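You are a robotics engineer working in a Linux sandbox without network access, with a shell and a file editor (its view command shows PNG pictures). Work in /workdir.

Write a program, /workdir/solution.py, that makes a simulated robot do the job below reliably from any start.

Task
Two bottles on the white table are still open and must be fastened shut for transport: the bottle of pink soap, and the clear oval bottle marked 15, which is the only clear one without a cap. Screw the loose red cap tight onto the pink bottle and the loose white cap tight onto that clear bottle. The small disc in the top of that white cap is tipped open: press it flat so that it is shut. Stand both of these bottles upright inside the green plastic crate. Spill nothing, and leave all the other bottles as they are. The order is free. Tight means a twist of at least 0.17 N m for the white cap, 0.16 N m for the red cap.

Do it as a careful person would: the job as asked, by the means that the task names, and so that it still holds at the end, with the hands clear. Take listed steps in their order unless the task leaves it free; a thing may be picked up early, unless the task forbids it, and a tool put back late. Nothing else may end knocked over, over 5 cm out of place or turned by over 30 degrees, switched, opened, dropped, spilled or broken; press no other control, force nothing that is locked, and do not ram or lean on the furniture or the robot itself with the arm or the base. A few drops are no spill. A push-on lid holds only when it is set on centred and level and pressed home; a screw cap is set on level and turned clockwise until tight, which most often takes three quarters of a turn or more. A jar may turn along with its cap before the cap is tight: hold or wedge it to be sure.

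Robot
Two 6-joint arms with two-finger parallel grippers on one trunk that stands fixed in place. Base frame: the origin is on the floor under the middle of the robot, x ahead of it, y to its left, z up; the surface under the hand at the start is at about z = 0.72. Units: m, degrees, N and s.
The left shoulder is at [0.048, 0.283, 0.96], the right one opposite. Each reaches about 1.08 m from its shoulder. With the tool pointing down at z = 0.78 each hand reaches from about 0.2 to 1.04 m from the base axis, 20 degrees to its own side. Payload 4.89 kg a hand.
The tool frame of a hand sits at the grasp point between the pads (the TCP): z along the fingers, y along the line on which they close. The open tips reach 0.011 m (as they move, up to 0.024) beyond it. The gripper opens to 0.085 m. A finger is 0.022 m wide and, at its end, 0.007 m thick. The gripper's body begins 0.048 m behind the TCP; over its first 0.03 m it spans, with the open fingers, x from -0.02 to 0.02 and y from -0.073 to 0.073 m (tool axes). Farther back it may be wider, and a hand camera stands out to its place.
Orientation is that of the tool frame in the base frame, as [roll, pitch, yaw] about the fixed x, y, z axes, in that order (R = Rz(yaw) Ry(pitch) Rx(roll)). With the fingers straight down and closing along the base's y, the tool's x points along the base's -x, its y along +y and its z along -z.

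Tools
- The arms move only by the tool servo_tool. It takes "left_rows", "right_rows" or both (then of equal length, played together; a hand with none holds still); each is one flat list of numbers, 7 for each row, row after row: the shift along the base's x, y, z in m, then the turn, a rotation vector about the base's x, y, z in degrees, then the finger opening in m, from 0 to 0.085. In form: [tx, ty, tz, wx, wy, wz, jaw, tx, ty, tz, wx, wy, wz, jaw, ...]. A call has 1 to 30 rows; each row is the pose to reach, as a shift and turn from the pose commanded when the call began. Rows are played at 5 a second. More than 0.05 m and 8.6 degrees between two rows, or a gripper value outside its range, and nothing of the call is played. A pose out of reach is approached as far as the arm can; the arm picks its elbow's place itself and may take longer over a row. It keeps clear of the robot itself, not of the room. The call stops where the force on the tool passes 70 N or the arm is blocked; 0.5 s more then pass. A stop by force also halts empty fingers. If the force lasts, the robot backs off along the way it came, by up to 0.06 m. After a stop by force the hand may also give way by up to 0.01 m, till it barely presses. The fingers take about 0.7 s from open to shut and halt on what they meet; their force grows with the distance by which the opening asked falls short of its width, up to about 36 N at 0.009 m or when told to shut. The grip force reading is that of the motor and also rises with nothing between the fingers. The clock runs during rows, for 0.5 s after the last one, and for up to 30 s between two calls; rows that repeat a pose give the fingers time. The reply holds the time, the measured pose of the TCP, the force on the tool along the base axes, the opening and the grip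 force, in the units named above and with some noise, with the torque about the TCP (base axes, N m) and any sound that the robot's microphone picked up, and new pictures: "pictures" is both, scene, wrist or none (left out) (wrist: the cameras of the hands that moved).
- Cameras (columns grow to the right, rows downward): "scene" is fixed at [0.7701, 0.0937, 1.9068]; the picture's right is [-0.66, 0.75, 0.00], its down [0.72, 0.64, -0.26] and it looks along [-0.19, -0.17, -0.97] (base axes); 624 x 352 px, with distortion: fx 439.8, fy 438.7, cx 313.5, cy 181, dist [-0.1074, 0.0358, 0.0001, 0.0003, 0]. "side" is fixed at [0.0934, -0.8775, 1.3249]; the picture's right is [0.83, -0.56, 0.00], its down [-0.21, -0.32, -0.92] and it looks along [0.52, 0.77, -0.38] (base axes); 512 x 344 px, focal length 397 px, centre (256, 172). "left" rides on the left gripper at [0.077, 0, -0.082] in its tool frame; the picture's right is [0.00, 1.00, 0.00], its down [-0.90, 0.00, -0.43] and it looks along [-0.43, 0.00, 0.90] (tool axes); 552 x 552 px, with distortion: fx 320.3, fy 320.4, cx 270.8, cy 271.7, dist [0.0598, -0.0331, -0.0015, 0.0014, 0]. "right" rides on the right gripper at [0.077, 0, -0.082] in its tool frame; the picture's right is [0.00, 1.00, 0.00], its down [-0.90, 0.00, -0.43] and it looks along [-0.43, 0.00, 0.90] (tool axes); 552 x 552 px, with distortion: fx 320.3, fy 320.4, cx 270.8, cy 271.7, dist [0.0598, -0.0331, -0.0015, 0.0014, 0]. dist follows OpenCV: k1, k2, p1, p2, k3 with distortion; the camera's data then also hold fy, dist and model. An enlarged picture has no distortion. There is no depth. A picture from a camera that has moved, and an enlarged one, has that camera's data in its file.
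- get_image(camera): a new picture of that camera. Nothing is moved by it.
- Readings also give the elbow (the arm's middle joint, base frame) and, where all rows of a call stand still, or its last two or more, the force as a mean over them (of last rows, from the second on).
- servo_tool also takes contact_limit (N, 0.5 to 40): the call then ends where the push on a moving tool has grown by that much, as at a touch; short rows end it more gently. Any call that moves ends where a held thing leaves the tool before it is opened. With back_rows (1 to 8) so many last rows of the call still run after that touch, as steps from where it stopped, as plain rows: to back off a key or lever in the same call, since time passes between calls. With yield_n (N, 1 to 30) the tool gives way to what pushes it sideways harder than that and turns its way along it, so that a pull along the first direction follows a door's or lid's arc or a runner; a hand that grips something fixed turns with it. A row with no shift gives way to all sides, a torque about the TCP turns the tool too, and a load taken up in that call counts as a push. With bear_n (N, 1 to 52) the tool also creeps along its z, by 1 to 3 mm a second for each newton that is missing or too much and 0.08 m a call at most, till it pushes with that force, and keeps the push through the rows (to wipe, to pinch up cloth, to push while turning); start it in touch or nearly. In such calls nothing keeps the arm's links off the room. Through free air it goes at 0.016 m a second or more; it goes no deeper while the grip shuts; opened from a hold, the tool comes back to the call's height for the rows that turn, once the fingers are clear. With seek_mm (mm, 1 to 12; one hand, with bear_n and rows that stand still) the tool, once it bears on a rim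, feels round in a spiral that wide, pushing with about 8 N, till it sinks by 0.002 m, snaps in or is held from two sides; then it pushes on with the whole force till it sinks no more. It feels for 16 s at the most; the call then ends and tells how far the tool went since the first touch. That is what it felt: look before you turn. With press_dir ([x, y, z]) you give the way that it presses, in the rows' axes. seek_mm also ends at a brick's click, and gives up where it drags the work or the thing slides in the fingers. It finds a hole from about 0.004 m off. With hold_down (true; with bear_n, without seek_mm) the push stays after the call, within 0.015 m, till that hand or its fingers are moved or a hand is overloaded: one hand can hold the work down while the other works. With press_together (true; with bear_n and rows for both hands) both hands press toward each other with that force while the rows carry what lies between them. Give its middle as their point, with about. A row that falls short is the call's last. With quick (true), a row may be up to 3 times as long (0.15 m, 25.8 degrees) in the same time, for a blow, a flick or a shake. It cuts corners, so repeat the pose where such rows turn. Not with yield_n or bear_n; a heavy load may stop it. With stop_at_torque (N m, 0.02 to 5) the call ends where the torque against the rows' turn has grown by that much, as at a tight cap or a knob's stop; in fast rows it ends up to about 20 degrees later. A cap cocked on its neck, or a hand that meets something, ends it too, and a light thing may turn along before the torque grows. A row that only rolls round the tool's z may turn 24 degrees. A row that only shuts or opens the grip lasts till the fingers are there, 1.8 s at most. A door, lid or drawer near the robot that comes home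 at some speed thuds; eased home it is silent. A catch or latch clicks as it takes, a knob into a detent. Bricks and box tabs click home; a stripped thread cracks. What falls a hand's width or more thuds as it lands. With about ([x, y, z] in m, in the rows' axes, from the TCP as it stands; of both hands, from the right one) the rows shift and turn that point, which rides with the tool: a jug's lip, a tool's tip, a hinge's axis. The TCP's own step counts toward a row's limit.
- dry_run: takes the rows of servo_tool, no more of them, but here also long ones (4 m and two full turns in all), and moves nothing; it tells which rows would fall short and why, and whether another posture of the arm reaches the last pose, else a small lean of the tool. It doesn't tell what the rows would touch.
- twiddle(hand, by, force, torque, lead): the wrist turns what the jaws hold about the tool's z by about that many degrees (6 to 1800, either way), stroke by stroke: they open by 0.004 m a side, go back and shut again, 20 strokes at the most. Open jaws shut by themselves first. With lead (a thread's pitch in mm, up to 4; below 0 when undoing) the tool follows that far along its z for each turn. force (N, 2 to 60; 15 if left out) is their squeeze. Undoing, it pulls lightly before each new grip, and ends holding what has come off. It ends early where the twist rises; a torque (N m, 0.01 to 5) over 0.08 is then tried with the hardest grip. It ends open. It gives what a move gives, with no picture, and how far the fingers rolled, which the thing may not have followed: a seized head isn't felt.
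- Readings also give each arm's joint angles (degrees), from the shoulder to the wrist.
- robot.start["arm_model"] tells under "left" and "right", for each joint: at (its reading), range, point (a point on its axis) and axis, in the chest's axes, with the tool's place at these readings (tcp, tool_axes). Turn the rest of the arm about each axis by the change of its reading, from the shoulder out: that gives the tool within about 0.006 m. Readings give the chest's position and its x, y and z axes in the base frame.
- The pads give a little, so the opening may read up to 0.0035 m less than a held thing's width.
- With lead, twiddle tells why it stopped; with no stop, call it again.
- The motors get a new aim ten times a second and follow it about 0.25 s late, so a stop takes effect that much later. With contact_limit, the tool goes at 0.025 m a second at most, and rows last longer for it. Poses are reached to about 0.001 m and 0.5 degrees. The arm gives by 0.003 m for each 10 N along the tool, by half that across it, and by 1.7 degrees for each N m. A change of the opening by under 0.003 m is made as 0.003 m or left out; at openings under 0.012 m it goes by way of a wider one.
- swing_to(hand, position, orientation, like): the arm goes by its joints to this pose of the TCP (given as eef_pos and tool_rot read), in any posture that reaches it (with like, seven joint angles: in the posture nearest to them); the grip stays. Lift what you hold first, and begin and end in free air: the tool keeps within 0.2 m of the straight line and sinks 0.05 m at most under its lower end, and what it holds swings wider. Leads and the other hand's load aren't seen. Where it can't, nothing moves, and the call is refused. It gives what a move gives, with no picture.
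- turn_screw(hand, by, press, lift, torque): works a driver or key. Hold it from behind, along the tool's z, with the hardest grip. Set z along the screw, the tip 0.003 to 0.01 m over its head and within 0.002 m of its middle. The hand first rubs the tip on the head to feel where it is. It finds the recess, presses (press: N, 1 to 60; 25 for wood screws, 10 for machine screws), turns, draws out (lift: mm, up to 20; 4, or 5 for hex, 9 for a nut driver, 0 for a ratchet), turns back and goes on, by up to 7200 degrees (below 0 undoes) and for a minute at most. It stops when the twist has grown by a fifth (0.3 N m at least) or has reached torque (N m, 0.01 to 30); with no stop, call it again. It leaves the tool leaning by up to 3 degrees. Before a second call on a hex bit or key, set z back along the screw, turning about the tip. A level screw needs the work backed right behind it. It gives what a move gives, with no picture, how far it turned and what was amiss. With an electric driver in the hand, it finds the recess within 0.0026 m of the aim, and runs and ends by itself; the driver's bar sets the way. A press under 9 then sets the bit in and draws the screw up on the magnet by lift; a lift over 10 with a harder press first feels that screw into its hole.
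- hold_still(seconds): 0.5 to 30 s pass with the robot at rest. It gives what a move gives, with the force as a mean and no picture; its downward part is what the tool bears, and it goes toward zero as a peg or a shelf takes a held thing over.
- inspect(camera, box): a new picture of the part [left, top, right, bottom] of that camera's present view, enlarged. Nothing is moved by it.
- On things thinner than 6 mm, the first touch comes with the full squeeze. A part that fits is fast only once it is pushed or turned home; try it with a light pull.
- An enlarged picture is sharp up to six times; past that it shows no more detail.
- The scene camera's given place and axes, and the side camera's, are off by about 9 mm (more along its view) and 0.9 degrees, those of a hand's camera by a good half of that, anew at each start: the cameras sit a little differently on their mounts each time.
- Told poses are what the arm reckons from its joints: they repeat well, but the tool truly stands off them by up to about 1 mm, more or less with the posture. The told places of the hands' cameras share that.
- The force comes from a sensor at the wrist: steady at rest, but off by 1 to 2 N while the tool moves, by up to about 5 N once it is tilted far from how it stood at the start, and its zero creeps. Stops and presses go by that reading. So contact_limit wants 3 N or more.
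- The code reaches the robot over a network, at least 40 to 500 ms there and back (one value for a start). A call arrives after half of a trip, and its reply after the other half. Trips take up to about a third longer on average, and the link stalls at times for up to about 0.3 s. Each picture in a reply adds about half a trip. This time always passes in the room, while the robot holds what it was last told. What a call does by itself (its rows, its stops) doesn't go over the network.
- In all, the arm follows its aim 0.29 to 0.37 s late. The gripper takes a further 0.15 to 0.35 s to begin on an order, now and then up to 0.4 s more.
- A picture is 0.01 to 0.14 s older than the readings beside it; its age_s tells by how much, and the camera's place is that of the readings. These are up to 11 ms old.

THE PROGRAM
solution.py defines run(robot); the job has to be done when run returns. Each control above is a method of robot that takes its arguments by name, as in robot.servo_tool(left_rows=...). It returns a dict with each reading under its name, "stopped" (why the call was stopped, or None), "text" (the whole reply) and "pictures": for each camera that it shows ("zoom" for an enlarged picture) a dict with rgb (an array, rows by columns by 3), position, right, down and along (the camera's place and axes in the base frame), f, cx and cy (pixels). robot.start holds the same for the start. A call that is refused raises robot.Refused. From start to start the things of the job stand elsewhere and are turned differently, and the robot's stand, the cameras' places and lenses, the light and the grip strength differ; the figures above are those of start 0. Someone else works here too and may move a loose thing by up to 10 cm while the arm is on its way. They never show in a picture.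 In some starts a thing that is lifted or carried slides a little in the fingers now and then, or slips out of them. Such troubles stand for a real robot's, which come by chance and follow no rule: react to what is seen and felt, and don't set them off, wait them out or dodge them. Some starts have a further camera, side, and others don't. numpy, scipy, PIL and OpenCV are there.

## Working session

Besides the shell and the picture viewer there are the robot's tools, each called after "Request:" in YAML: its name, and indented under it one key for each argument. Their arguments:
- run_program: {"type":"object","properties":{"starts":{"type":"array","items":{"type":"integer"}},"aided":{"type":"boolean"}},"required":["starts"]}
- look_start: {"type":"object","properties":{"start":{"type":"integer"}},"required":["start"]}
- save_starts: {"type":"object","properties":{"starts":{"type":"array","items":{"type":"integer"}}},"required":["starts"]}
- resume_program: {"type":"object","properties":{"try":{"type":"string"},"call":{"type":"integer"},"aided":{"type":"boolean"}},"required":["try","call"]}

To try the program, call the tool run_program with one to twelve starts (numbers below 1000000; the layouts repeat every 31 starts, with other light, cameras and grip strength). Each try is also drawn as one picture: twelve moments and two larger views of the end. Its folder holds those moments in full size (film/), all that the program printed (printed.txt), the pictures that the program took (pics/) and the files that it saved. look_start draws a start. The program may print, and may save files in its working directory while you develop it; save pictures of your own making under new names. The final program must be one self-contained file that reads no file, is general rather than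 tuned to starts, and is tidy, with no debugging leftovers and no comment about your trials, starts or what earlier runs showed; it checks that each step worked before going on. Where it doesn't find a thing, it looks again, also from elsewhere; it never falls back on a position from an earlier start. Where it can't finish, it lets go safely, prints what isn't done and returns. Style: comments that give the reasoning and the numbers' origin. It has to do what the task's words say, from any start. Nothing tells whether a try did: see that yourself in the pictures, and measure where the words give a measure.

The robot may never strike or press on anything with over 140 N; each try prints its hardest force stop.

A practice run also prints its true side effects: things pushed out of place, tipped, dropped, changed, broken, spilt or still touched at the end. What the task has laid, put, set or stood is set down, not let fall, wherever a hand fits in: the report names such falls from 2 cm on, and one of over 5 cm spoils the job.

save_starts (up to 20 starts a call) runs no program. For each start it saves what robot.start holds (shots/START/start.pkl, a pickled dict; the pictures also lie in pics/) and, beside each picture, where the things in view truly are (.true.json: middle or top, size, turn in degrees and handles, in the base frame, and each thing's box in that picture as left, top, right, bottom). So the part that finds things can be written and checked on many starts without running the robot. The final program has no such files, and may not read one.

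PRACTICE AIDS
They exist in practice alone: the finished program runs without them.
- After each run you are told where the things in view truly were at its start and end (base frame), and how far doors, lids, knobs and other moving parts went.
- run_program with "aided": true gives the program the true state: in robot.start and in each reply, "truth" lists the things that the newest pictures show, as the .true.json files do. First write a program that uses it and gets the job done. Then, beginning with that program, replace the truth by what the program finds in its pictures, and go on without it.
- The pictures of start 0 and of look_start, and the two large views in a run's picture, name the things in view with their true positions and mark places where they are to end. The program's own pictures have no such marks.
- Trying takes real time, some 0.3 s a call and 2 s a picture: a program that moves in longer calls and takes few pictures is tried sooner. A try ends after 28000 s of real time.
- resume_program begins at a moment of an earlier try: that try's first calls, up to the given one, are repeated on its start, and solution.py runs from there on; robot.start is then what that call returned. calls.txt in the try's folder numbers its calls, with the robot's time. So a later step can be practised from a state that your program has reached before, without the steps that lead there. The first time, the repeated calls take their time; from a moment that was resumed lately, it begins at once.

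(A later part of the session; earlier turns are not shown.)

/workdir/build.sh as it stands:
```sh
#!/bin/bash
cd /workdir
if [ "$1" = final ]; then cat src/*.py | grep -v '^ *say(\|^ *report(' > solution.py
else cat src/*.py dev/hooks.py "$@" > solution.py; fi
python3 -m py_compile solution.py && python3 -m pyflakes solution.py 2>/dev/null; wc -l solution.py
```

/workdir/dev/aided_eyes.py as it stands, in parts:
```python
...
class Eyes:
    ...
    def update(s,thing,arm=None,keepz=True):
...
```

Request:
run_program:
  starts: [200,201,202,203,204,205,206,207,208,209,210,211]

```text
start 200: the program ran to its end; ended at 562 s after 324 calls; force stops 0; side effects: none; picture: runs/028_start200/film.png
truly, at the start (base frame, m): pink soap bottle middle [0.574, 0.009, 0.792], turned -169.0 degrees; oil bottle middle [0.697, 0.32, 0.797], turned -102.0 degrees; first oil bottle press disc middle [0.5, 0.22, 0.745], turned to 22.0 degrees (shut 0.0, open 22.0); plastic crate middle [0.563, -0.319, 0.805], turned 72.0 degrees; white cap middle [0.5, 0.22, 0.731], turned -90.0 degrees; red cap middle [0.51, 0.08, 0.73], turned -90.0 degrees
truly, at the end (base frame, m): pink soap bottle middle [0.584, -0.254, 0.804], turned 21.0 degrees; oil bottle middle [0.537, -0.386, 0.809], turned 89.0 degrees; first oil bottle press disc middle [0.537, -0.386, 0.894], turned to 0.5 degrees (shut 0.0, open 22.0); plastic crate middle [0.563, -0.319, 0.805], turned 72.0 degrees; white cap middle [0.537, -0.386, 0.88], turned 27.0 degrees
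truly, parts that move: first oil bottle press disc turns from 0 (shut) to 22 (open) degrees: 22 at the start, 0.2 to 22 on the way, 0.5 at the end; third oil bottle press disc turns from 0 (shut) to 22 (open) degrees: 0 at the start, 0 to 0 on the way, 0 at the end; near sanitiser bottle press disc turns from 0 (shut) to 22 (open) degrees: 14 at the start, 14 to 14 on the way, 14 at the end; second oil bottle press disc turns from 0 (shut) to 22 (open) degrees: 0 at the start, 0 to 0 on the way, 0 at the end; fourth oil bottle press disc turns from 0 (shut) to 22 (open) degrees: 0 at the start, 0 to 0 on the way, 0 at the end
Both bottles are shut and stand in the crate.

start 201: the program ran to its end; ended at 542 s after 354 calls; force stops 0; side effects: none; picture: runs/028_start201/film.png
truly, at the start (base frame, m): pink soap bottle middle [0.623, 0.132, 0.792], turned 169.0 degrees; oil bottle middle [0.688, 0.423, 0.797], turned 91.0 degrees; first oil bottle press disc middle [0.5, 0.22, 0.745], turned to 22.0 degrees (shut 0.0, open 22.0); plastic crate middle [0.537, -0.221, 0.805], turned 98.0 degrees
truly, at the end (base frame, m): pink soap bottle middle [0.527, -0.152, 0.804], turned 0.0 degrees; oil bottle middle [0.545, -0.294, 0.809], turned -95.0 degrees; first oil bottle press disc middle [0.545, -0.294, 0.894], turned to 0.1 degrees (shut 0.0, open 22.0); plastic crate middle [0.537, -0.221, 0.805], turned 98.0 degrees
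truly, parts that move: first oil bottle press disc turns from 0 (shut) to 22 (open) degrees: 22 at the start, 0 to 22 on the way, 0.1 at the end; second oil bottle press disc turns from 0 (shut) to 22 (open) degrees: 0 at the start, 0 to 0 on the way, 0 at the end; third oil bottle press disc turns from 0 (shut) to 22 (open) degrees: 0 at the start, 0 to 0 on the way, 0 at the end; near sanitiser bottle press disc turns from 0 (shut) to 22 (open) degrees: 14 at the start, 14 to 14 on the way, 14 at the end; fourth oil bottle press disc turns from 0 (shut) to 22 (open) degrees: 0 at the start, 0 to 0 on the way, 0 at the end
Going on from a fresh look, since the right arm stopped in row 4 (right hand): the held thing left the tool; the commanded pose is now the measured one.
Both bottles are shut and stand in the crate.

start 202: the program ran to its end; ended at 499 s after 327 calls; force stops 0; side effects: none; picture: runs/028_start202/film.png
truly, at the start (base frame, m): pink soap bottle middle [0.369, -0.049, 0.792], turned 73.0 degrees; oil bottle middle [0.601, 0.367, 0.797], turned -111.0 degrees; first oil bottle press disc middle [0.4, 0.17, 0.745], turned to 22.0 degrees (shut 0.0, open 22.0); plastic crate middle [0.506, -0.349, 0.805], turned 162.0 degrees; near sanitiser bottle press disc middle [0.911, 0.272, 0.882], turned to 14.0 degrees (shut 0.0, open 22.0); white cap middle [0.912, 0.271, 0.868], turned -52.0 degrees
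truly, at the end (base frame, m): pink soap bottle middle [0.571, -0.374, 0.804], turned -96.0 degrees; oil bottle middle [0.438, -0.327, 0.809], turned 89.0 degrees; first oil bottle press disc middle [0.438, -0.327, 0.894], turned to 0.0 degrees (shut 0.0, open 22.0); plastic crate middle [0.506, -0.349, 0.805], turned 162.0 degrees; white cap middle [0.438, -0.327, 0.88], turned 49.0 degrees; red cap middle [0.571, -0.374, 0.87], turned 5.0 degrees
truly, parts that move: first oil bottle press disc turns from 0 (shut) to 22 (open) degrees: 22 at the start, -0 to 22 on the way, 0 at the end; near sanitiser bottle press disc turns from 0 (shut) to 22 (open) degrees: 14 at the start, 14 to 14 on the way, 14 at the end; fourth oil bottle press disc turns from 0 (shut) to 22 (open) degrees: 0 at the start, 0 to 0 on the way, 0 at the end; second oil bottle press disc turns from 0 (shut) to 22 (open) degrees: 0 at the start, 0 to 0 on the way, 0 at the end
Both bottles are shut and stand in the crate.

start 203: the program ran to its end; ended at 450 s after 304 calls; force stops 0; side effects: none; picture: runs/028_start203/film.png
truly, at the start (base frame, m): pink soap bottle middle [0.428, 0.036, 0.792], turned 2.0 degrees; oil bottle middle [0.456, 0.154, 0.797], turned -109.0 degrees; first oil bottle press disc middle [0.5, 0.22, 0.745], turned to 22.0 degrees (shut 0.0, open 22.0); plastic crate middle [0.656, -0.276, 0.805], turned 163.0 degrees; white cap middle [0.5, 0.22, 0.731], turned -90.0 degrees; red cap middle [0.51, 0.08, 0.73], turned -90.0 degrees
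truly, at the end (base frame, m): pink soap bottle middle [0.722, -0.297, 0.804], turned -166.0 degrees; oil bottle middle [0.589, -0.258, 0.809], turned 84.0 degrees; first oil bottle press disc middle [0.589, -0.258, 0.894], turned to 0.0 degrees (shut 0.0, open 22.0); plastic crate middle [0.656, -0.276, 0.805], turned 163.0 degrees
truly, parts that move: first oil bottle press disc turns from 0 (shut) to 22 (open) degrees: 22 at the start, -0 to 22 on the way, 0 at the end; third oil bottle press disc turns from 0 (shut) to 22 (open) degrees: 0 at the start, 0 to 0 on the way, 0 at the end; eighth oil bottle press disc turns from 0 (shut) to 22 (open) degrees: 0 at the start, 0 to 0 on the way, 0 at the end; ninth oil bottle press disc turns from 0 (shut) to 22 (open) degrees: 0 at the start, 0 to 0 on the way, 0 at the end
Both bottles are shut and stand in the crate.

start 204: the program ran to its end; ended at 496 s after 325 calls; force stops 0; side effects: none; picture: runs/028_start204/film.png
truly, at the start (base frame, m): pink soap bottle middle [0.636, 0.174, 0.792], turned -4.0 degrees; oil bottle middle [0.674, 0.345, 0.797], turned -38.0 degrees; first oil bottle press disc middle [0.5, 0.27, 0.745], turned to 22.0 degrees (shut 0.0, open 22.0); plastic crate middle [0.649, -0.267, 0.805], turned 62.0 degrees; white cap middle [0.5, 0.27, 0.731], turned -90.0 degrees; red cap middle [0.51, 0.13, 0.73], turned -90.0 degrees
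truly, at the end (base frame, m): pink soap bottle middle [0.673, -0.2, 0.804], turned -173.0 degrees; oil bottle middle [0.607, -0.325, 0.809], turned 95.0 degrees; first oil bottle press disc middle [0.607, -0.325, 0.894], turned to 0.0 degrees (shut 0.0, open 22.0); plastic crate middle [0.649, -0.267, 0.805], turned 62.0 degrees
truly, parts that move: first oil bottle press disc turns from 0 (shut) to 22 (open) degrees: 22 at the start, -0 to 22 on the way, 0 at the end; second oil bottle press disc turns from 0 (shut) to 22 (open) degrees: 0 at the start, 0 to 0 on the way, 0 at the end; third oil bottle press disc turns from 0 (shut) to 22 (open) degrees: 0 at the start, 0 to 0 on the way, 0 at the end; near sanitiser bottle press disc turns from 0 (shut) to 22 (open) degrees: 14 at the start, 14 to 14 on the way, 14 at the end; fourth oil bottle press disc turns from 0 (shut) to 22 (open) degrees: 0 at the start, 0 to 0 on the way, 0 at the end; far sanitiser bottle press disc turns from 0 (shut) to 22 (open) degrees: 0 at the start, 0 to 0 on the way, 0 at the end
Both bottles are shut and stand in the crate.

start 205: the program ran to its end; ended at 545 s after 321 calls; force stops 0; side effects: none; picture: runs/028_start205/film.png
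truly, at the start (base frame, m): pink soap bottle middle [0.452, 0.11, 0.792], turned -75.0 degrees; oil bottle middle [0.663, 0.373, 0.797], turned 116.0 degrees; first oil bottle press disc middle [0.45, 0.17, 0.745], turned to 22.0 degrees (shut 0.0, open 22.0); plastic crate middle [0.567, -0.216, 0.805], turned 4.0 degrees; red cap middle [0.46, 0.03, 0.73], turned -90.0 degrees
truly, at the end (base frame, m): pink soap bottle middle [0.498, -0.22, 0.804], turned 116.0 degrees; oil bottle middle [0.637, -0.212, 0.809], turned -94.0 degrees; first oil bottle press disc middle [0.637, -0.212, 0.894], turned to 0.2 degrees (shut 0.0, open 22.0); plastic crate middle [0.567, -0.216, 0.805], turned 4.0 degrees
truly, parts that move: first oil bottle press disc turns from 0 (shut) to 22 (open) degrees: 22 at the start, 0 to 22 on the way, 0.2 at the end; near sanitiser bottle press disc turns from 0 (shut) to 22 (open) degrees: 14 at the start, 14 to 14 on the way, 14 at the end; fourth oil bottle press disc turns from 0 (shut) to 22 (open) degrees: 0 at the start, 0 to 0 on the way, 0 at the end; second oil bottle press disc turns from 0 (shut) to 22 (open) degrees: 0 at the start, 0 to 0 on the way, 0 at the end; third oil bottle press disc turns from 0 (shut) to 22 (open) degrees: 0 at the start, 0 to 0 on the way, 0 at the end; eighth oil bottle press disc turns from 0 (shut) to 22 (open) degrees: 0 at the start, 0 to 0 on the way, 0 at the end; far sanitiser bottle press disc turns from 0 (shut) to 22 (open) degrees: 0 at the start, 0 to 0 on the way, 0 at the end
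Both bottles are shut and stand in the crate.

start 206: the program ran to its end; ended at 512 s after 304 calls; force stops 0; side effects: none; picture: runs/028_start206/film.png
truly, at the start (base frame, m): pink soap bottle middle [0.564, 0.121, 0.792], turned -13.0 degrees; oil bottle middle [0.661, 0.379, 0.797], turned -72.0 degrees; first oil bottle press disc middle [0.45, 0.17, 0.745], turned to 22.0 degrees (shut 0.0, open 22.0); plastic crate middle [0.531, -0.386, 0.805], turned -164.0 degrees; red cap middle [0.46, 0.03, 0.73], turned -90.0 degrees
truly, at the end (base frame, m): pink soap bottle middle [0.594, -0.366, 0.804], turned 179.0 degrees; oil bottle middle [0.459, -0.405, 0.809], turned 90.0 degrees; first oil bottle press disc middle [0.459, -0.405, 0.894], turned to 0.8 degrees (shut 0.0, open 22.0); plastic crate middle [0.531, -0.386, 0.805], turned -164.0 degrees; white cap middle [0.459, -0.405, 0.88], turned 12.0 degrees; red cap middle [0.594, -0.366, 0.87], turned 30.0 degrees
truly, parts that move: first oil bottle press disc turns from 0 (shut) to 22 (open) degrees: 22 at the start, -0 to 22 on the way, 0.8 at the end; second oil bottle press disc turns from 0 (shut) to 22 (open) degrees: 0 at the start, 0 to 0 on the way, 0 at the end; third oil bottle press disc turns from 0 (shut) to 22 (open) degrees: 0 at the start, 0 to 0 on the way, 0 at the end; near sanitiser bottle press disc turns from 0 (shut) to 22 (open) degrees: 14 at the start, 14 to 14 on the way, 14 at the end; fourth oil bottle press disc turns from 0 (shut) to 22 (open) degrees: 0 at the start, 0 to 0 on the way, 0 at the end
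Both bottles are shut and stand in the crate.

start 207: the program ran to its end; ended at 582 s after 377 calls; force stops 0; side effects: none; picture: runs/028_start207/film.png
truly, at the start (base frame, m): pink soap bottle middle [0.632, 0.039, 0.792], turned 123.0 degrees; oil bottle middle [0.43, 0.312, 0.797], turned 46.0 degrees; first oil bottle press disc middle [0.5, 0.22, 0.745], turned to 22.0 degrees (shut 0.0, open 22.0); plastic crate middle [0.61, -0.265, 0.805], turned 107.0 degrees; white cap middle [0.5, 0.22, 0.731], turned -90.0 degrees; red cap middle [0.51, 0.08, 0.73], turned -90.0 degrees
truly, at the end (base frame, m): pink soap bottle middle [0.627, -0.336, 0.804], turned -48.0 degrees; oil bottle middle [0.587, -0.202, 0.809], turned -87.0 degrees; first oil bottle press disc middle [0.587, -0.202, 0.894], turned to 0.1 degrees (shut 0.0, open 22.0); plastic crate middle [0.61, -0.265, 0.805], turned 107.0 degrees
truly, parts that move: first oil bottle press disc turns from 0 (shut) to 22 (open) degrees: 22 at the start, 0 to 22 on the way, 0.1 at the end; third oil bottle press disc turns from 0 (shut) to 22 (open) degrees: 0 at the start, 0 to 0 on the way, 0 at the end; second oil bottle press disc turns from 0 (shut) to 22 (open) degrees: 0 at the start, 0 to 0 on the way, 0 at the end; far sanitiser bottle press disc turns from 0 (shut) to 22 (open) degrees: 0 at the start, 0 to 0 on the way, 0 at the end
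Going on from a fresh look, since the right arm stopped in row 5 (right hand): the held thing left the tool; the commanded pose is now the measured one.
Both bottles are shut and stand in the crate.

start 208: the program ran to its end; ended at 539 s after 324 calls; force stops 0; side effects: none; picture: runs/028_start208/film.png
truly, at the start (base frame, m): pink soap bottle middle [0.562, 0.063, 0.792], turned 118.0 degrees; oil bottle middle [0.384, 0.303, 0.797], turned -15.0 degrees; first oil bottle press disc middle [0.45, 0.22, 0.745], turned to 22.0 degrees (shut 0.0, open 22.0); plastic crate middle [0.54, -0.282, 0.805], turned -77.0 degrees
truly, at the end (base frame, m): pink soap bottle middle [0.523, -0.217, 0.804], turned -48.0 degrees; oil bottle middle [0.554, -0.353, 0.809], turned 95.0 degrees; first oil bottle press disc middle [0.554, -0.353, 0.894], turned to 0.0 degrees (shut 0.0, open 22.0); plastic crate middle [0.54, -0.282, 0.805], turned -77.0 degrees; white cap middle [0.554, -0.353, 0.88], turned -58.0 degrees
truly, parts that move: first oil bottle press disc turns from 0 (shut) to 22 (open) degrees: 22 at the start, 0 to 22 on the way, 0 at the end; third oil bottle press disc turns from 0 (shut) to 22 (open) degrees: 0 at the start, 0 to 0 on the way, 0 at the end; second oil bottle press disc turns from 0 (shut) to 22 (open) degrees: 0 at the start, 0 to 0 on the way, 0 at the end; far sanitiser bottle press disc turns from 0 (shut) to 22 (open) degrees: 0 at the start, 0 to 0 on the way, 0 at the end; near sanitiser bottle press disc turns from 0 (shut) to 22 (open) degrees: 14 at the start, 14 to 14 on the way, 14 at the end
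Both bottles are shut and stand in the crate.

start 209: the program ran to its end; ended at 520 s after 326 calls; force stops 0; side effects: none; picture: runs/028_start209/film.png
truly, at the start (base frame, m): pink soap bottle middle [0.649, 0.159, 0.792], turned 6.0 degrees; oil bottle middle [0.515, 0.174, 0.797], turned -125.0 degrees; first oil bottle press disc middle [0.45, 0.17, 0.745], turned to 22.0 degrees (shut 0.0, open 22.0); plastic crate middle [0.576, -0.371, 0.805], turned -11.0 degrees; white cap middle [0.45, 0.17, 0.731], turned -90.0 degrees
truly, at the end (base frame, m): pink soap bottle middle [0.509, -0.357, 0.804], turned -162.0 degrees; oil bottle middle [0.645, -0.385, 0.809], turned 88.0 degrees; first oil bottle press disc middle [0.645, -0.385, 0.894], turned to 0.2 degrees (shut 0.0, open 22.0); plastic crate middle [0.576, -0.371, 0.805], turned -11.0 degrees; red cap middle [0.509, -0.357, 0.87], turned 35.0 degrees
truly, parts that move: first oil bottle press disc turns from 0 (shut) to 22 (open) degrees: 22 at the start, -0 to 22 on the way, 0.2 at the end; second oil bottle press disc turns from 0 (shut) to 22 (open) degrees: 0 at the start, 0 to 0 on the way, 0 at the end; near sanitiser bottle press disc turns from 0 (shut) to 22 (open) degrees: 14 at the start, 14 to 14 on the way, 14 at the end; third oil bottle press disc turns from 0 (shut) to 22 (open) degrees: 0 at the start, 0 to 0 on the way, 0 at the end; fourth oil bottle press disc turns from 0 (shut) to 22 (open) degrees: 0 at the start, 0 to 0 on the way, 0 at the end
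Both bottles are shut and stand in the crate.

start 210: the program ran to its end; ended at 467 s after 323 calls; force stops 0; side effects: none; picture: runs/028_start210/film.png
truly, at the start (base frame, m): pink soap bottle middle [0.588, 0.076, 0.792], turned -126.0 degrees; oil bottle middle [0.711, 0.164, 0.797], turned 101.0 degrees; first oil bottle press disc middle [0.5, 0.22, 0.745], turned to 22.0 degrees (shut 0.0, open 22.0); plastic crate middle [0.681, -0.334, 0.805], turned 102.0 degrees; white cap middle [0.5, 0.22, 0.731], turned -90.0 degrees
truly, at the end (base frame, m): pink soap bottle middle [0.694, -0.404, 0.804], turned 67.0 degrees; oil bottle middle [0.665, -0.269, 0.809], turned -90.0 degrees; first oil bottle press disc middle [0.665, -0.269, 0.894], turned to 0.0 degrees (shut 0.0, open 22.0); plastic crate middle [0.681, -0.334, 0.805], turned 102.0 degrees
truly, parts that move: first oil bottle press disc turns from 0 (shut) to 22 (open) degrees: 22 at the start, -0 to 22 on the way, 0 at the end; second oil bottle press disc turns from 0 (shut) to 22 (open) degrees: 0 at the start, 0 to 0 on the way, 0 at the end; third oil bottle press disc turns from 0 (shut) to 22 (open) degrees: 0 at the start, 0 to 0 on the way, 0 at the end; near sanitiser bottle press disc turns from 0 (shut) to 22 (open) degrees: 14 at the start, 14 to 14 on the way, 14 at the end
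Both bottles are shut and stand in the crate.

start 211: the program ran to its end; ended at 513 s after 302 calls; force stops 0; side effects: none; picture: runs/028_start211/film.png
truly, at the start (base frame, m): pink soap bottle middle [0.537, 0.214, 0.792], turned -111.0 degrees; oil bottle middle [0.662, 0.4, 0.797], turned -116.0 degrees; first oil bottle press disc middle [0.45, 0.27, 0.745], turned to 22.0 degrees (shut 0.0, open 22.0); plastic crate middle [0.635, -0.28, 0.805], turned -78.0 degrees; white cap middle [0.45, 0.27, 0.731], turned -90.0 degrees
truly, at the end (base frame, m): pink soap bottle middle [0.621, -0.215, 0.804], turned 82.0 degrees; oil bottle middle [0.652, -0.353, 0.809], turned 94.0 degrees; first oil bottle press disc middle [0.652, -0.353, 0.894], turned to 0.7 degrees (shut 0.0, open 22.0); plastic crate middle [0.635, -0.28, 0.805], turned -78.0 degrees
truly, parts that move: first oil bottle press disc turns from 0 (shut) to 22 (open) degrees: 22 at the start, -0 to 22 on the way, 0.7 at the end; second oil bottle press disc turns from 0 (shut) to 22 (open) degrees: 0 at the start, 0 to 0 on the way, 0 at the end; near sanitiser bottle press disc turns from 0 (shut) to 22 (open) degrees: 14 at the start, 14 to 14 on the way, 14 at the end; fourth oil bottle press disc turns from 0 (shut) to 22 (open) degrees: 0 at the start, 0 to 0 on the way, 0 at the end; third oil bottle press disc turns from 0 (shut) to 22 (open) degrees: 0 at the start, 0 to 0 on the way, 0 at the end
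Both bottles are shut and stand in the crate.
```

```bash
cd /workdir; cp solution.py dev/good_028.py; rm -rf src_028; cp -r src src_028; grep -n "left the tool" -B3 -A3 runs/028_start201/calls.txt | cut -c1-220; echo; grep -n "left the tool" -B3 -A3 runs/028_start207/calls.txt | cut -c1-220; head -5 runs/028_start207/calls.txt | cut -c1-200
```

```text
1 2.7 s servo_tool
2 4.4 s servo_tool
3 6.5 s servo_tool
4 8.2 s servo_tool
5 8.3 s inspect
```

View /workdir/runs/028_start201/film.png

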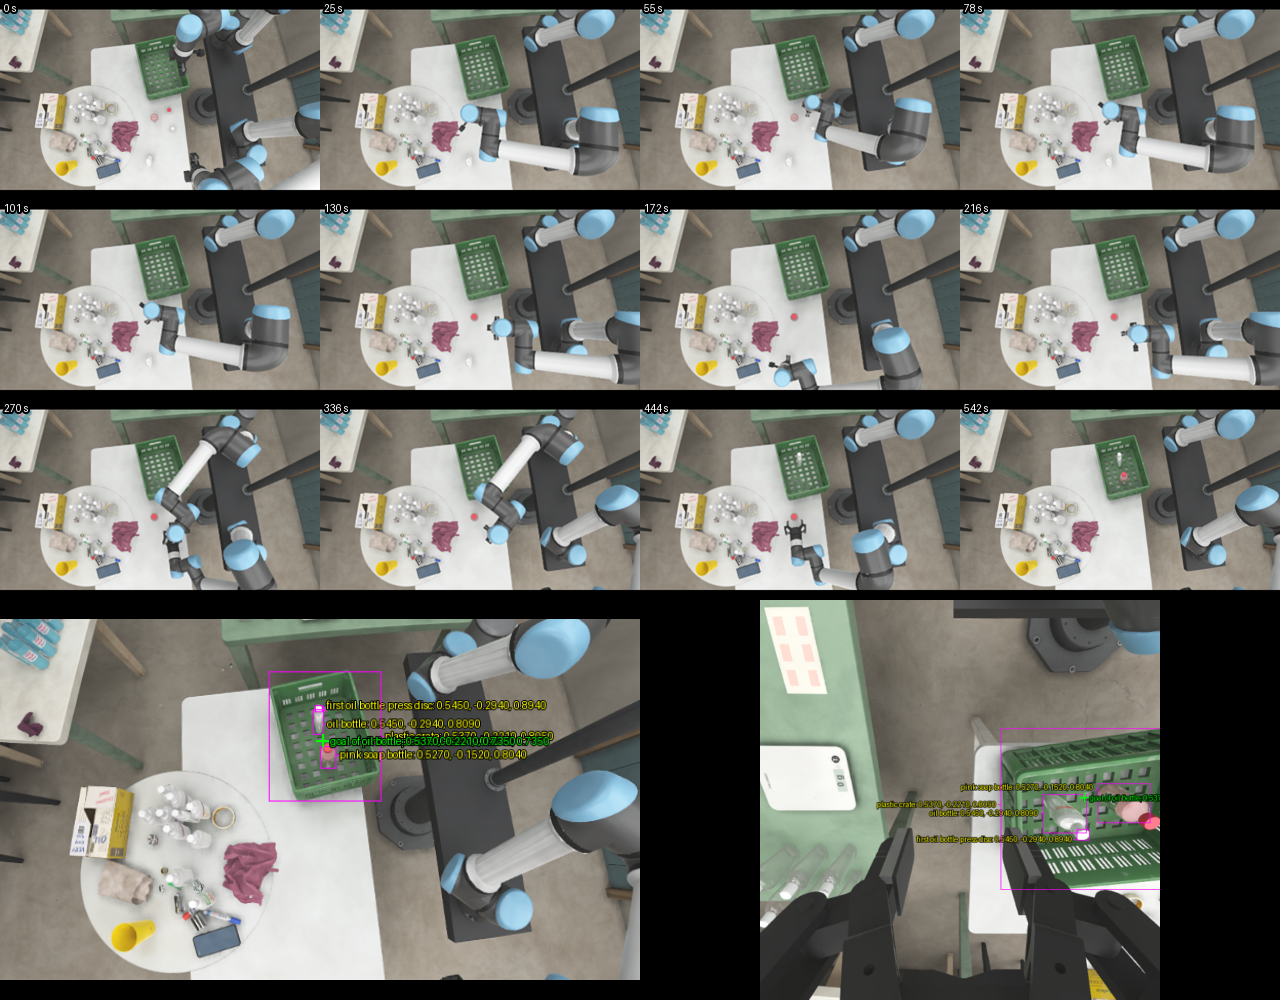

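View /workdir/runs/028_start207/film.png

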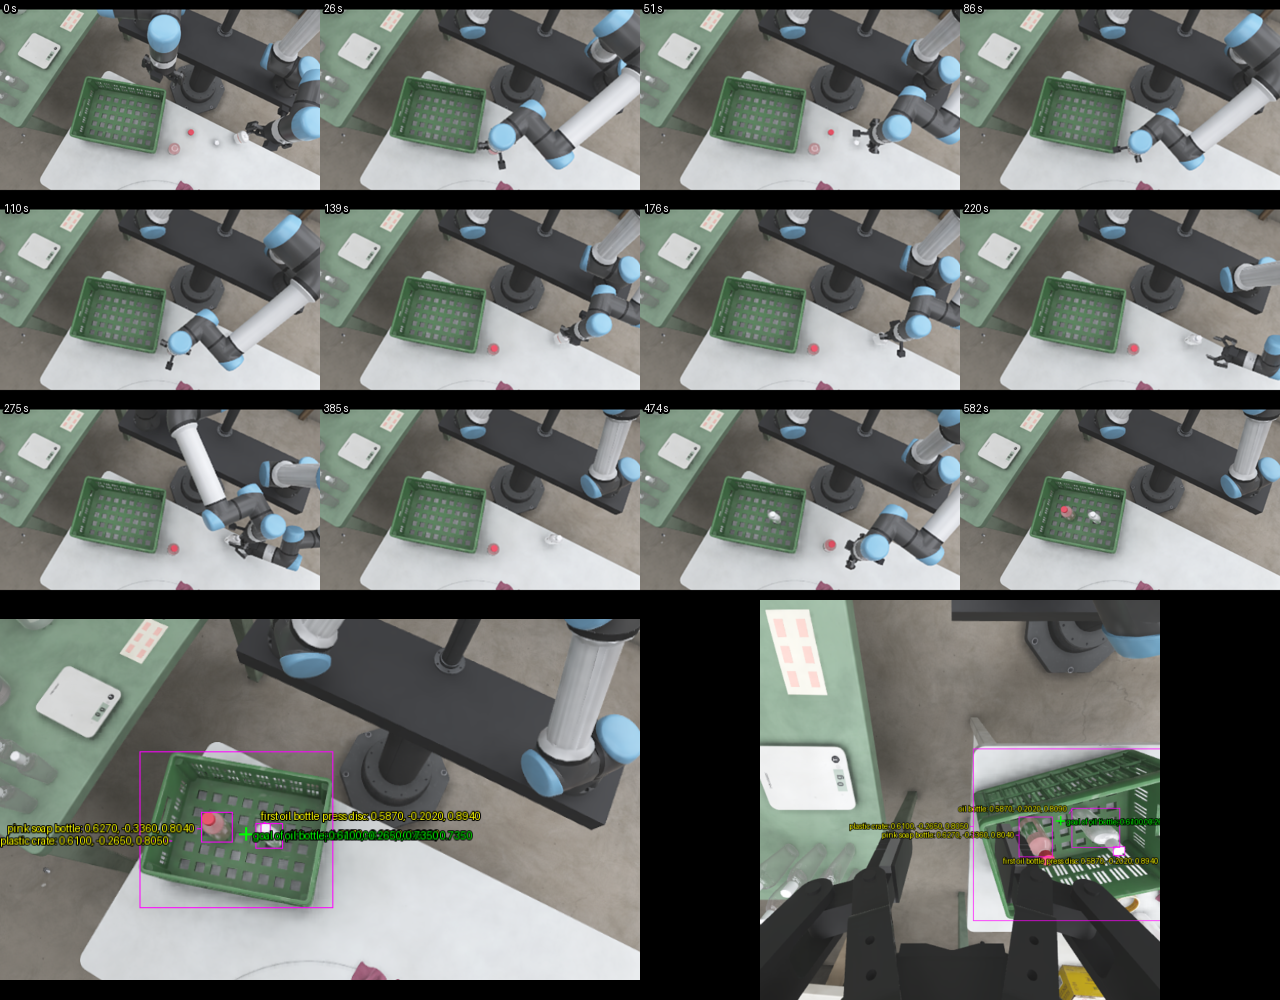

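```bash
cd /workdir; python3 - <<'E'
import glob
for d in sorted(glob.glob('runs/028_*')):
    L=[l.split() for l in open(d+'/calls.txt')]; L=[(int(l[0]),float(l[1]),l[3]) for l in L if l[0].isdigit()]
    out=[];run=[]
    for a,b in zip(L,L[1:]):
        if b[2]=='servo_tool' and b[1]-a[1]<1.75 and (len(run)<1 or abs((b[1]-a[1])-run[-1][1])<0.45): run.append((b[0],b[1]-a[1]))
        else:
            if len(run)>=6: out.append((run[0][0],run[-1][0],round(sum(r[1] for r in run)/len(run),2),a[1]))
            run=[(b[0],b[1]-a[1])] if b[2]=='servo_tool' and b[1]-a[1]<1.75 else []
    print(d,out)
E
tail -62 runs/028_start200/calls.txt | awk '{printf "%s:%s:%s ", $1,$2,substr($4,1,1)}'
```

```text
runs/028_start200 []
runs/028_start201 []
runs/028_start202 []
runs/028_start203 [(149, 154, 1.4, 216.7)]
runs/028_start204 []
runs/028_start205 [(93, 98, 1.45, 157.2)]
runs/028_start206 []
runs/028_start207 [(323, 332, 1.35, 509.1)]
runs/028_start208 []
runs/028_start209 [(99, 104, 1.4, 152.2), (218, 223, 1.47, 353.8)]
runs/028_start210 [(245, 250, 1.23, 354.7)]
runs/028_start211 []
263:453.2:i 264:455.2:s 265:457.4:s 266:460.0:s 267:464.3:s 268:464.6:i 269:466.1:s 270:468.5:s 271:470.2:s 272:471.8:s 273:473.1:s 274:474.4:s 275:476.1:s 276:478.1:s 277:480.0:s 278:481.9:s 279:483.5:s 280:487.2:s 281:490.4:s 282:490.6:i 283:492.7:s 284:493.0:i 285:496.8:s 286:498.5:s 287:500.3:s 288:502.0:s 289:503.1:s 290:503.4:i 291:504.9:s 292:507.1:s 293:509.6:s 294:510.8:s 295:512.5:s 296:514.2:s 297:516.0:s 298:518.6:s 299:522.5:s 300:525.2:s 301:527.4:s 302:529.9:s 303:531.7:s 304:533.4:s 305:533.7:i 306:536.0:s 307:536.2:i 308:538.4:s 309:538.6:i 310:541.3:s 311:543.5:s 312:543.7:i 313:546.3:s 314:546.5:i 315:549.1:s 316:549.3:i 317:551.4:s 318:551.6:i 319:554.1:s 320:554.4:i 321:556.9:s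 322:557.2:i 323:560.2:s 324:562.1:s 
```

```bash
cd /workdir; python3 - <<'E'
import glob
for d in sorted(glob.glob('runs/028_*')):
    L=[l.split() for l in open(d+'/calls.txt')]; L=[(int(l[0]),float(l[1]),l[3]) for l in L if l[0].isdigit()]
    s=''.join(l[2][0] for l in L)
    import re
    ms=[m for m in re.finditer(r's{12,}(?=isis)',s)]
    m=ms[-1]; print(d,[(L[i][0],round(L[i][1]-L[i-1][1],1)) for i in range(m.end()-12,m.end())])
E
cat > solution.py <<'E'
import numpy as np
def run(robot):
    S=dict(robot.start)
    print('start', S['right_eef_pos'], S['right_gripper_width'], 'left', S['left_gripper_width'])
    def play(w,j): S.update(robot.servo_tool(right_rows=[0,0,0,0,0,float(w),j]*2))
    play(0,0.05); play(0,0.0)
    z=S['right_torque'][2]; y0=S['right_joint angles'][6]; out=[]
    for k in range(22):
        play(1.5,0.0); out.append(round(z-S['right_torque'][2],2))
    print('width',S['right_gripper_width'],'grip',S['right_grasp_force'],'undo twist',out)
E
```

```text
runs/028_start200 [(293, 2.5), (294, 1.2), (295, 1.7), (296, 1.7), (297, 1.8), (298, 2.6), (299, 3.9), (300, 2.7), (301, 2.2), (302, 2.5), (303, 1.8), (304, 1.7)]
runs/028_start201 [(323, 1.8), (324, 0.9), (325, 1.5), (326, 1.6), (327, 1.5), (328, 2.4), (329, 3.1), (330, 2.6), (331, 1.9), (332, 2.4), (333, 1.5), (334, 1.6)]
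runs/028_start202 [(296, 1.8), (297, 1.0), (298, 1.5), (299, 1.6), (300, 1.6), (301, 2.4), (302, 4.7), (303, 2.6), (304, 2.0), (305, 2.4), (306, 1.5), (307, 1.6)]
runs/028_start203 [(273, 1.8), (274, 0.9), (275, 1.5), (276, 1.6), (277, 1.5), (278, 2.4), (279, 4.7), (280, 2.5), (281, 2.0), (282, 2.5), (283, 1.5), (284, 1.6)]
runs/028_start204 [(294, 1.8), (295, 0.9), (296, 1.6), (297, 1.5), (298, 1.5), (299, 2.4), (300, 4.0), (301, 2.5), (302, 1.9), (303, 2.4), (304, 1.5), (305, 1.6)]
runs/028_start205 [(290, 1.9), (291, 1.1), (292, 1.8), (293, 1.7), (294, 1.7), (295, 2.6), (296, 4.5), (297, 2.7), (298, 2.1), (299, 2.7), (300, 1.7), (301, 1.5)]
runs/028_start206 [(273, 1.9), (274, 1.0), (275, 1.7), (276, 1.6), (277, 1.7), (278, 2.5), (279, 4.9), (280, 2.7), (281, 2.0), (282, 2.6), (283, 1.9), (284, 1.7)]
runs/028_start207 [(346, 1.7), (347, 0.9), (348, 1.5), (349, 1.5), (350, 1.5), (351, 2.4), (352, 4.5), (353, 2.7), (354, 1.9), (355, 2.5), (356, 1.7), (357, 1.5)]
runs/028_start208 [(293, 1.8), (294, 1.1), (295, 1.6), (296, 1.7), (297, 1.7), (298, 2.5), (299, 3.4), (300, 2.7), (301, 2.1), (302, 2.6), (303, 1.8), (304, 1.7)]
runs/028_start209 [(295, 1.0), (296, 1.6), (297, 1.7), (298, 1.6), (299, 2.5), (300, 5.2), (301, 1.2), (302, 2.6), (303, 2.1), (304, 2.5), (305, 1.8), (306, 1.5)]
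runs/028_start210 [(292, 1.5), (293, 0.8), (294, 1.5), (295, 1.5), (296, 1.4), (297, 2.3), (298, 5.1), (299, 2.4), (300, 1.9), (301, 2.3), (302, 1.7), (303, 1.5)]
runs/028_start211 [(271, 1.9), (272, 1.1), (273, 1.7), (274, 1.7), (275, 1.6), (276, 2.6), (277, 4.4), (278, 2.7), (279, 2.1), (280, 2.5), (281, 1.7), (282, 1.7)]
```

```bash
cd /workdir; python3 - <<'E'
import glob,re
for d in sorted(glob.glob('runs/028_*')):
    L=[l.split() for l in open(d+'/calls.txt')]; L=[(int(l[0]),float(l[1]),l[3]) for l in L if l[0].isdigit()]
    s=''.join(l[2][0] for l in L)
    ms=[m for m in re.finditer(r's{11,}(?=isis)',s)]
    m=ms[-2]; print(d[-3:],' '.join(f'{L[i][0]}:{L[i][1]-L[i-1][1]:.1f}' for i in range(m.start(),m.end())))
E
```

```text
200 269:1.5 270:2.4 271:1.7 272:1.6 273:1.3 274:1.3 275:1.7 276:2.0 277:1.9 278:1.9 279:1.6 280:3.7 281:3.2
201 299:1.2 300:1.9 301:1.8 302:1.3 303:1.1 304:1.2 305:1.7 306:1.7 307:1.8 308:1.7 309:1.4 310:3.5 311:2.9
202 271:1.2 272:2.0 273:1.8 274:1.3 275:1.2 276:1.2 277:1.1 278:1.8 279:1.8 280:1.7 281:1.8 282:1.4 283:3.5 284:3.0
203 248:1.2 249:2.1 250:1.8 251:1.3 252:1.1 253:1.2 254:1.1 255:1.5 256:1.8 257:1.7 258:1.7 259:1.5 260:3.5 261:3.0
204 270:2.2 271:2.0 272:1.8 273:1.3 274:1.2 275:1.1 276:1.5 277:1.8 278:2.1 279:1.8 280:1.3 281:3.6 282:2.9
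205 247:2.1 248:1.5 249:1.1 250:2.7 251:2.2 252:1.9 253:1.3 254:1.3 255:1.6 256:1.1 257:1.9 258:1.1 259:2.8 260:2.2 261:1.9 262:1.4 263:1.3 264:1.5 265:1.9 266:1.2 267:1.9
206 249:2.3 250:2.2 251:1.9 252:1.5 253:1.2 254:1.3 255:1.8 256:1.9 257:1.8 258:1.9 259:1.5 260:3.6 261:3.1
207 320:2.1 321:2.1 322:2.3 323:1.3 324:1.0 325:1.1 326:1.1 327:1.1 328:1.5 329:1.7 330:1.7 331:1.7 332:1.3 333:3.5 334:2.9
208 269:1.4 270:2.1 271:1.9 272:1.4 273:1.3 274:1.4 275:1.9 276:1.9 277:1.6 278:1.9 279:1.5 280:3.6 281:3.2
209 251:2.3 252:1.1 253:1.0 254:2.6 255:2.1 256:1.8 257:1.2 258:1.3 259:1.4 260:1.0 261:1.8 262:1.1 263:2.5 264:2.1 265:1.8 266:1.2 267:1.3 268:1.4 269:1.8 270:1.0 271:1.9
210 267:1.1 268:2.7 269:1.7 270:1.3 271:1.0 272:1.1 273:1.0 274:1.7 275:1.6 276:1.7 277:1.7 278:1.2 279:3.5 280:2.7
211 247:1.5 248:3.2 249:1.9 250:1.5 251:1.3 252:1.3 253:1.6 254:2.0 255:2.3 256:1.9 257:1.5 258:3.9 259:3.3
```

Request:
resume_program:
  try: "028_start200"
  call: 274

```text
start 200: the program ran to its end; ended at 508 s after 24 calls; force stops 0; side effects: soap is still touched; soap/cap is still touched; picture: runs/029_start200/film.png
truly, at the start (base frame, m): pink soap bottle middle [0.574, 0.009, 0.792], turned -169.0 degrees; oil bottle middle [0.697, 0.32, 0.797], turned -102.0 degrees; first oil bottle press disc middle [0.5, 0.22, 0.745], turned to 22.0 degrees (shut 0.0, open 22.0); plastic crate middle [0.563, -0.319, 0.805], turned 72.0 degrees; white cap middle [0.5, 0.22, 0.731], turned -90.0 degrees; red cap middle [0.51, 0.08, 0.73], turned -90.0 degrees
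truly, at the end (base frame, m): pink soap bottle middle [0.561, 0.099, 0.793], turned 22.0 degrees; oil bottle middle [0.537, -0.386, 0.809], turned 89.0 degrees; first oil bottle press disc middle [0.537, -0.386, 0.894], turned to 0.5 degrees (shut 0.0, open 22.0); plastic crate middle [0.563, -0.319, 0.805], turned 72.0 degrees; red cap middle [0.562, 0.099, 0.859], turned 46.0 degrees; maroon rag middle [0.867, 0.23, 0.731], its own corners [[0.827, 0.368, 0.721], [0.751, 0.143, 0.727], [0.926, 0.132, 0.724], [0.961, 0.28, 0.725]], 63% lying open; masking tape roll middle [0.939, 0.029, 0.729], turned -70.0 degrees; second oil bottle press disc middle [1.009, 0.11, 0.882], turned to 0.0 degrees (shut 0.0, open 22.0); blank oil bottle middle [1.009, 0.11, 0.797], turned -107.0 degrees; white cap middle [1.009, 0.11, 0.868], turned -107.0 degrees
truly, parts that move: first oil bottle press disc turns from 0 (shut) to 22 (open) degrees: 22 at the start, 0.2 to 22 on the way, 0.5 at the end; third oil bottle press disc turns from 0 (shut) to 22 (open) degrees: 0 at the start, 0 to 0 on the way, 0 at the end; near sanitiser bottle press disc turns from 0 (shut) to 22 (open) degrees: 14 at the start, 14 to 14 on the way, 14 at the end; second oil bottle press disc turns from 0 (shut) to 22 (open) degrees: 0 at the start, 0 to 0 on the way, 0 at the end; fourth oil bottle press disc turns from 0 (shut) to 22 (open) degrees: 0 at the start, 0 to 0 on the way, 0 at the end
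start [0.562, 0.0989, 0.8786] 0.0296 left 0.0519
width 0.03 grip 28.4 undo twist [0.28, 0.26, 0.23, 0.23, 0.21, 0.2, 0.19, 0.17, 0.16, 0.12, 0.11, 0.09, 0.08, 0.05, 0.05, 0.05, 0.04, 0.04, 0.04, 0.03, 0.05, 0.04]
```

```bash
cd /workdir; cat solution.py; cp solution.py dev/undo_alone.py; ls runs | tail -3
```

```text
import numpy as np
def run(robot):
    S=dict(robot.start)
    print('start', S['right_eef_pos'], S['right_gripper_width'], 'left', S['left_gripper_width'])
    def play(w,j): S.update(robot.servo_tool(right_rows=[0,0,0,0,0,float(w),j]*2))
    play(0,0.05); play(0,0.0)
    z=S['right_torque'][2]; y0=S['right_joint angles'][6]; out=[]
    for k in range(22):
        play(1.5,0.0); out.append(round(z-S['right_torque'][2],2))
    print('width',S['right_gripper_width'],'grip',S['right_grasp_force'],'undo twist',out)
028_start210
028_start211
029_start200
```

Request:
resume_program:
  try: "028_start207"
  call: 327

```text
start 207: the program ran to its end; ended at 529 s after 24 calls; force stops 0; side effects: soap is still touched; soap/cap is still touched; picture: runs/030_start207/film.png
truly, at the start (base frame, m): pink soap bottle middle [0.632, 0.039, 0.792], turned 123.0 degrees; oil bottle middle [0.43, 0.312, 0.797], turned 46.0 degrees; first oil bottle press disc middle [0.5, 0.22, 0.745], turned to 22.0 degrees (shut 0.0, open 22.0); plastic crate middle [0.61, -0.265, 0.805], turned 107.0 degrees; white cap middle [0.5, 0.22, 0.731], turned -90.0 degrees; red cap middle [0.51, 0.08, 0.73], turned -90.0 degrees
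truly, at the end (base frame, m): pink soap bottle middle [0.582, 0.099, 0.793], turned -46.0 degrees; oil bottle middle [0.587, -0.202, 0.809], turned -87.0 degrees; first oil bottle press disc middle [0.587, -0.202, 0.894], turned to 0.1 degrees (shut 0.0, open 22.0); plastic crate middle [0.61, -0.265, 0.805], turned 107.0 degrees; red cap middle [0.582, 0.099, 0.859], turned 48.0 degrees; white cap middle [0.587, -0.202, 0.88], turned 67.0 degrees; maroon rag middle [0.867, 0.23, 0.731], its own corners [[0.827, 0.368, 0.721], [0.751, 0.143, 0.727], [0.926, 0.132, 0.724], [0.961, 0.28, 0.725]], 63% lying open; masking tape roll middle [0.939, 0.029, 0.729], turned -70.0 degrees; blank oil bottle middle [1.009, 0.11, 0.797], turned -107.0 degrees; second oil bottle press disc middle [1.009, 0.11, 0.882], turned to 0.0 degrees (shut 0.0, open 22.0); white cap middle [1.009, 0.11, 0.868], turned -107.0 degrees; third oil bottle press disc middle [1.008, 0.002, 0.882], turned to 0.0 degrees (shut 0.0, open 22.0); white cap middle [1.008, 0.002, 0.868], turned -86.0 degrees; oil bottle middle [1.008, 0.002, 0.797], turned -86.0 degrees
truly, parts that move: first oil bottle press disc turns from 0 (shut) to 22 (open) degrees: 22 at the start, 0 to 22 on the way, 0.1 at the end; third oil bottle press disc turns from 0 (shut) to 22 (open) degrees: 0 at the start, 0 to 0 on the way, 0 at the end; second oil bottle press disc turns from 0 (shut) to 22 (open) degrees: 0 at the start, 0 to 0 on the way, 0 at the end; far sanitiser bottle press disc turns from 0 (shut) to 22 (open) degrees: 0 at the start, 0 to 0 on the way, 0 at the end
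start [0.5825, 0.0992, 0.8782] 0.0299 left 0.0513
width 0.0299 grip 25.7 undo twist [0.21, 0.27, 0.3, 0.27, 0.26, 0.25, 0.24, 0.21, 0.19, 0.16, 0.17, 0.15, 0.1, 0.09, 0.07, 0.05, 0.03, 0.01, 0.02, 0.03, 0.03, 0.02]
```

Request:
resume_program:
  try: "028_start210"
  call: 273

```text
start 210: the program ran to its end; ended at 417 s after 24 calls; force stops 0; side effects: soap is still touched; soap/cap is still touched; picture: runs/031_start210/film.png
truly, at the start (base frame, m): pink soap bottle middle [0.588, 0.076, 0.792], turned -126.0 degrees; oil bottle middle [0.711, 0.164, 0.797], turned 101.0 degrees; first oil bottle press disc middle [0.5, 0.22, 0.745], turned to 22.0 degrees (shut 0.0, open 22.0); plastic crate middle [0.681, -0.334, 0.805], turned 102.0 degrees; white cap middle [0.5, 0.22, 0.731], turned -90.0 degrees
truly, at the end (base frame, m): pink soap bottle middle [0.581, 0.1, 0.793], turned 67.0 degrees; oil bottle middle [0.666, -0.269, 0.809], turned -90.0 degrees; first oil bottle press disc middle [0.666, -0.269, 0.894], turned to 0.0 degrees (shut 0.0, open 22.0); plastic crate middle [0.681, -0.334, 0.805], turned 102.0 degrees; red cap middle [0.581, 0.1, 0.859], turned 51.0 degrees; maroon rag middle [0.867, 0.23, 0.731], its own corners [[0.827, 0.368, 0.721], [0.751, 0.143, 0.727], [0.926, 0.132, 0.724], [0.961, 0.28, 0.725]], 63% lying open; masking tape roll middle [0.939, 0.029, 0.729], turned -70.0 degrees; white cap middle [0.666, -0.269, 0.88], turned -6.0 degrees; second oil bottle press disc middle [1.009, 0.11, 0.882], turned to 0.0 degrees (shut 0.0, open 22.0); blank oil bottle middle [1.009, 0.11, 0.797], turned -107.0 degrees; white cap middle [1.009, 0.11, 0.868], turned -107.0 degrees; third oil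 bottle press disc middle [1.008, 0.002, 0.882], turned to 0.0 degrees (shut 0.0, open 22.0); white cap middle [1.008, 0.002, 0.868], turned -86.0 degrees; oil bottle middle [1.008, 0.002, 0.797], turned -86.0 degrees
truly, parts that move: first oil bottle press disc turns from 0 (shut) to 22 (open) degrees: 22 at the start, -0 to 22 on the way, 0 at the end; second oil bottle press disc turns from 0 (shut) to 22 (open) degrees: 0 at the start, 0 to 0 on the way, 0 at the end; third oil bottle press disc turns from 0 (shut) to 22 (open) degrees: 0 at the start, 0 to 0 on the way, 0 at the end; near sanitiser bottle press disc turns from 0 (shut) to 22 (open) degrees: 14 at the start, 14 to 14 on the way, 14 at the end
start [0.5813, 0.0996, 0.8789] 0.03 left 0.0511
width 0.03 grip 40.3 undo twist [0.28, 0.29, 0.3, 0.29, 0.25, 0.24, 0.22, 0.21, 0.18, 0.17, 0.15, 0.15, 0.13, 0.11, 0.08, 0.08, 0.06, 0.05, 0.0, 0.02, 0.04, 0.04]
```

```bash
cd /workdir; ./build.sh final; cmp solution.py dev/good_028.py && echo "solution.py is the version of batch 028"
```

```text
1555 solution.py
solution.py is the version of batch 028
```

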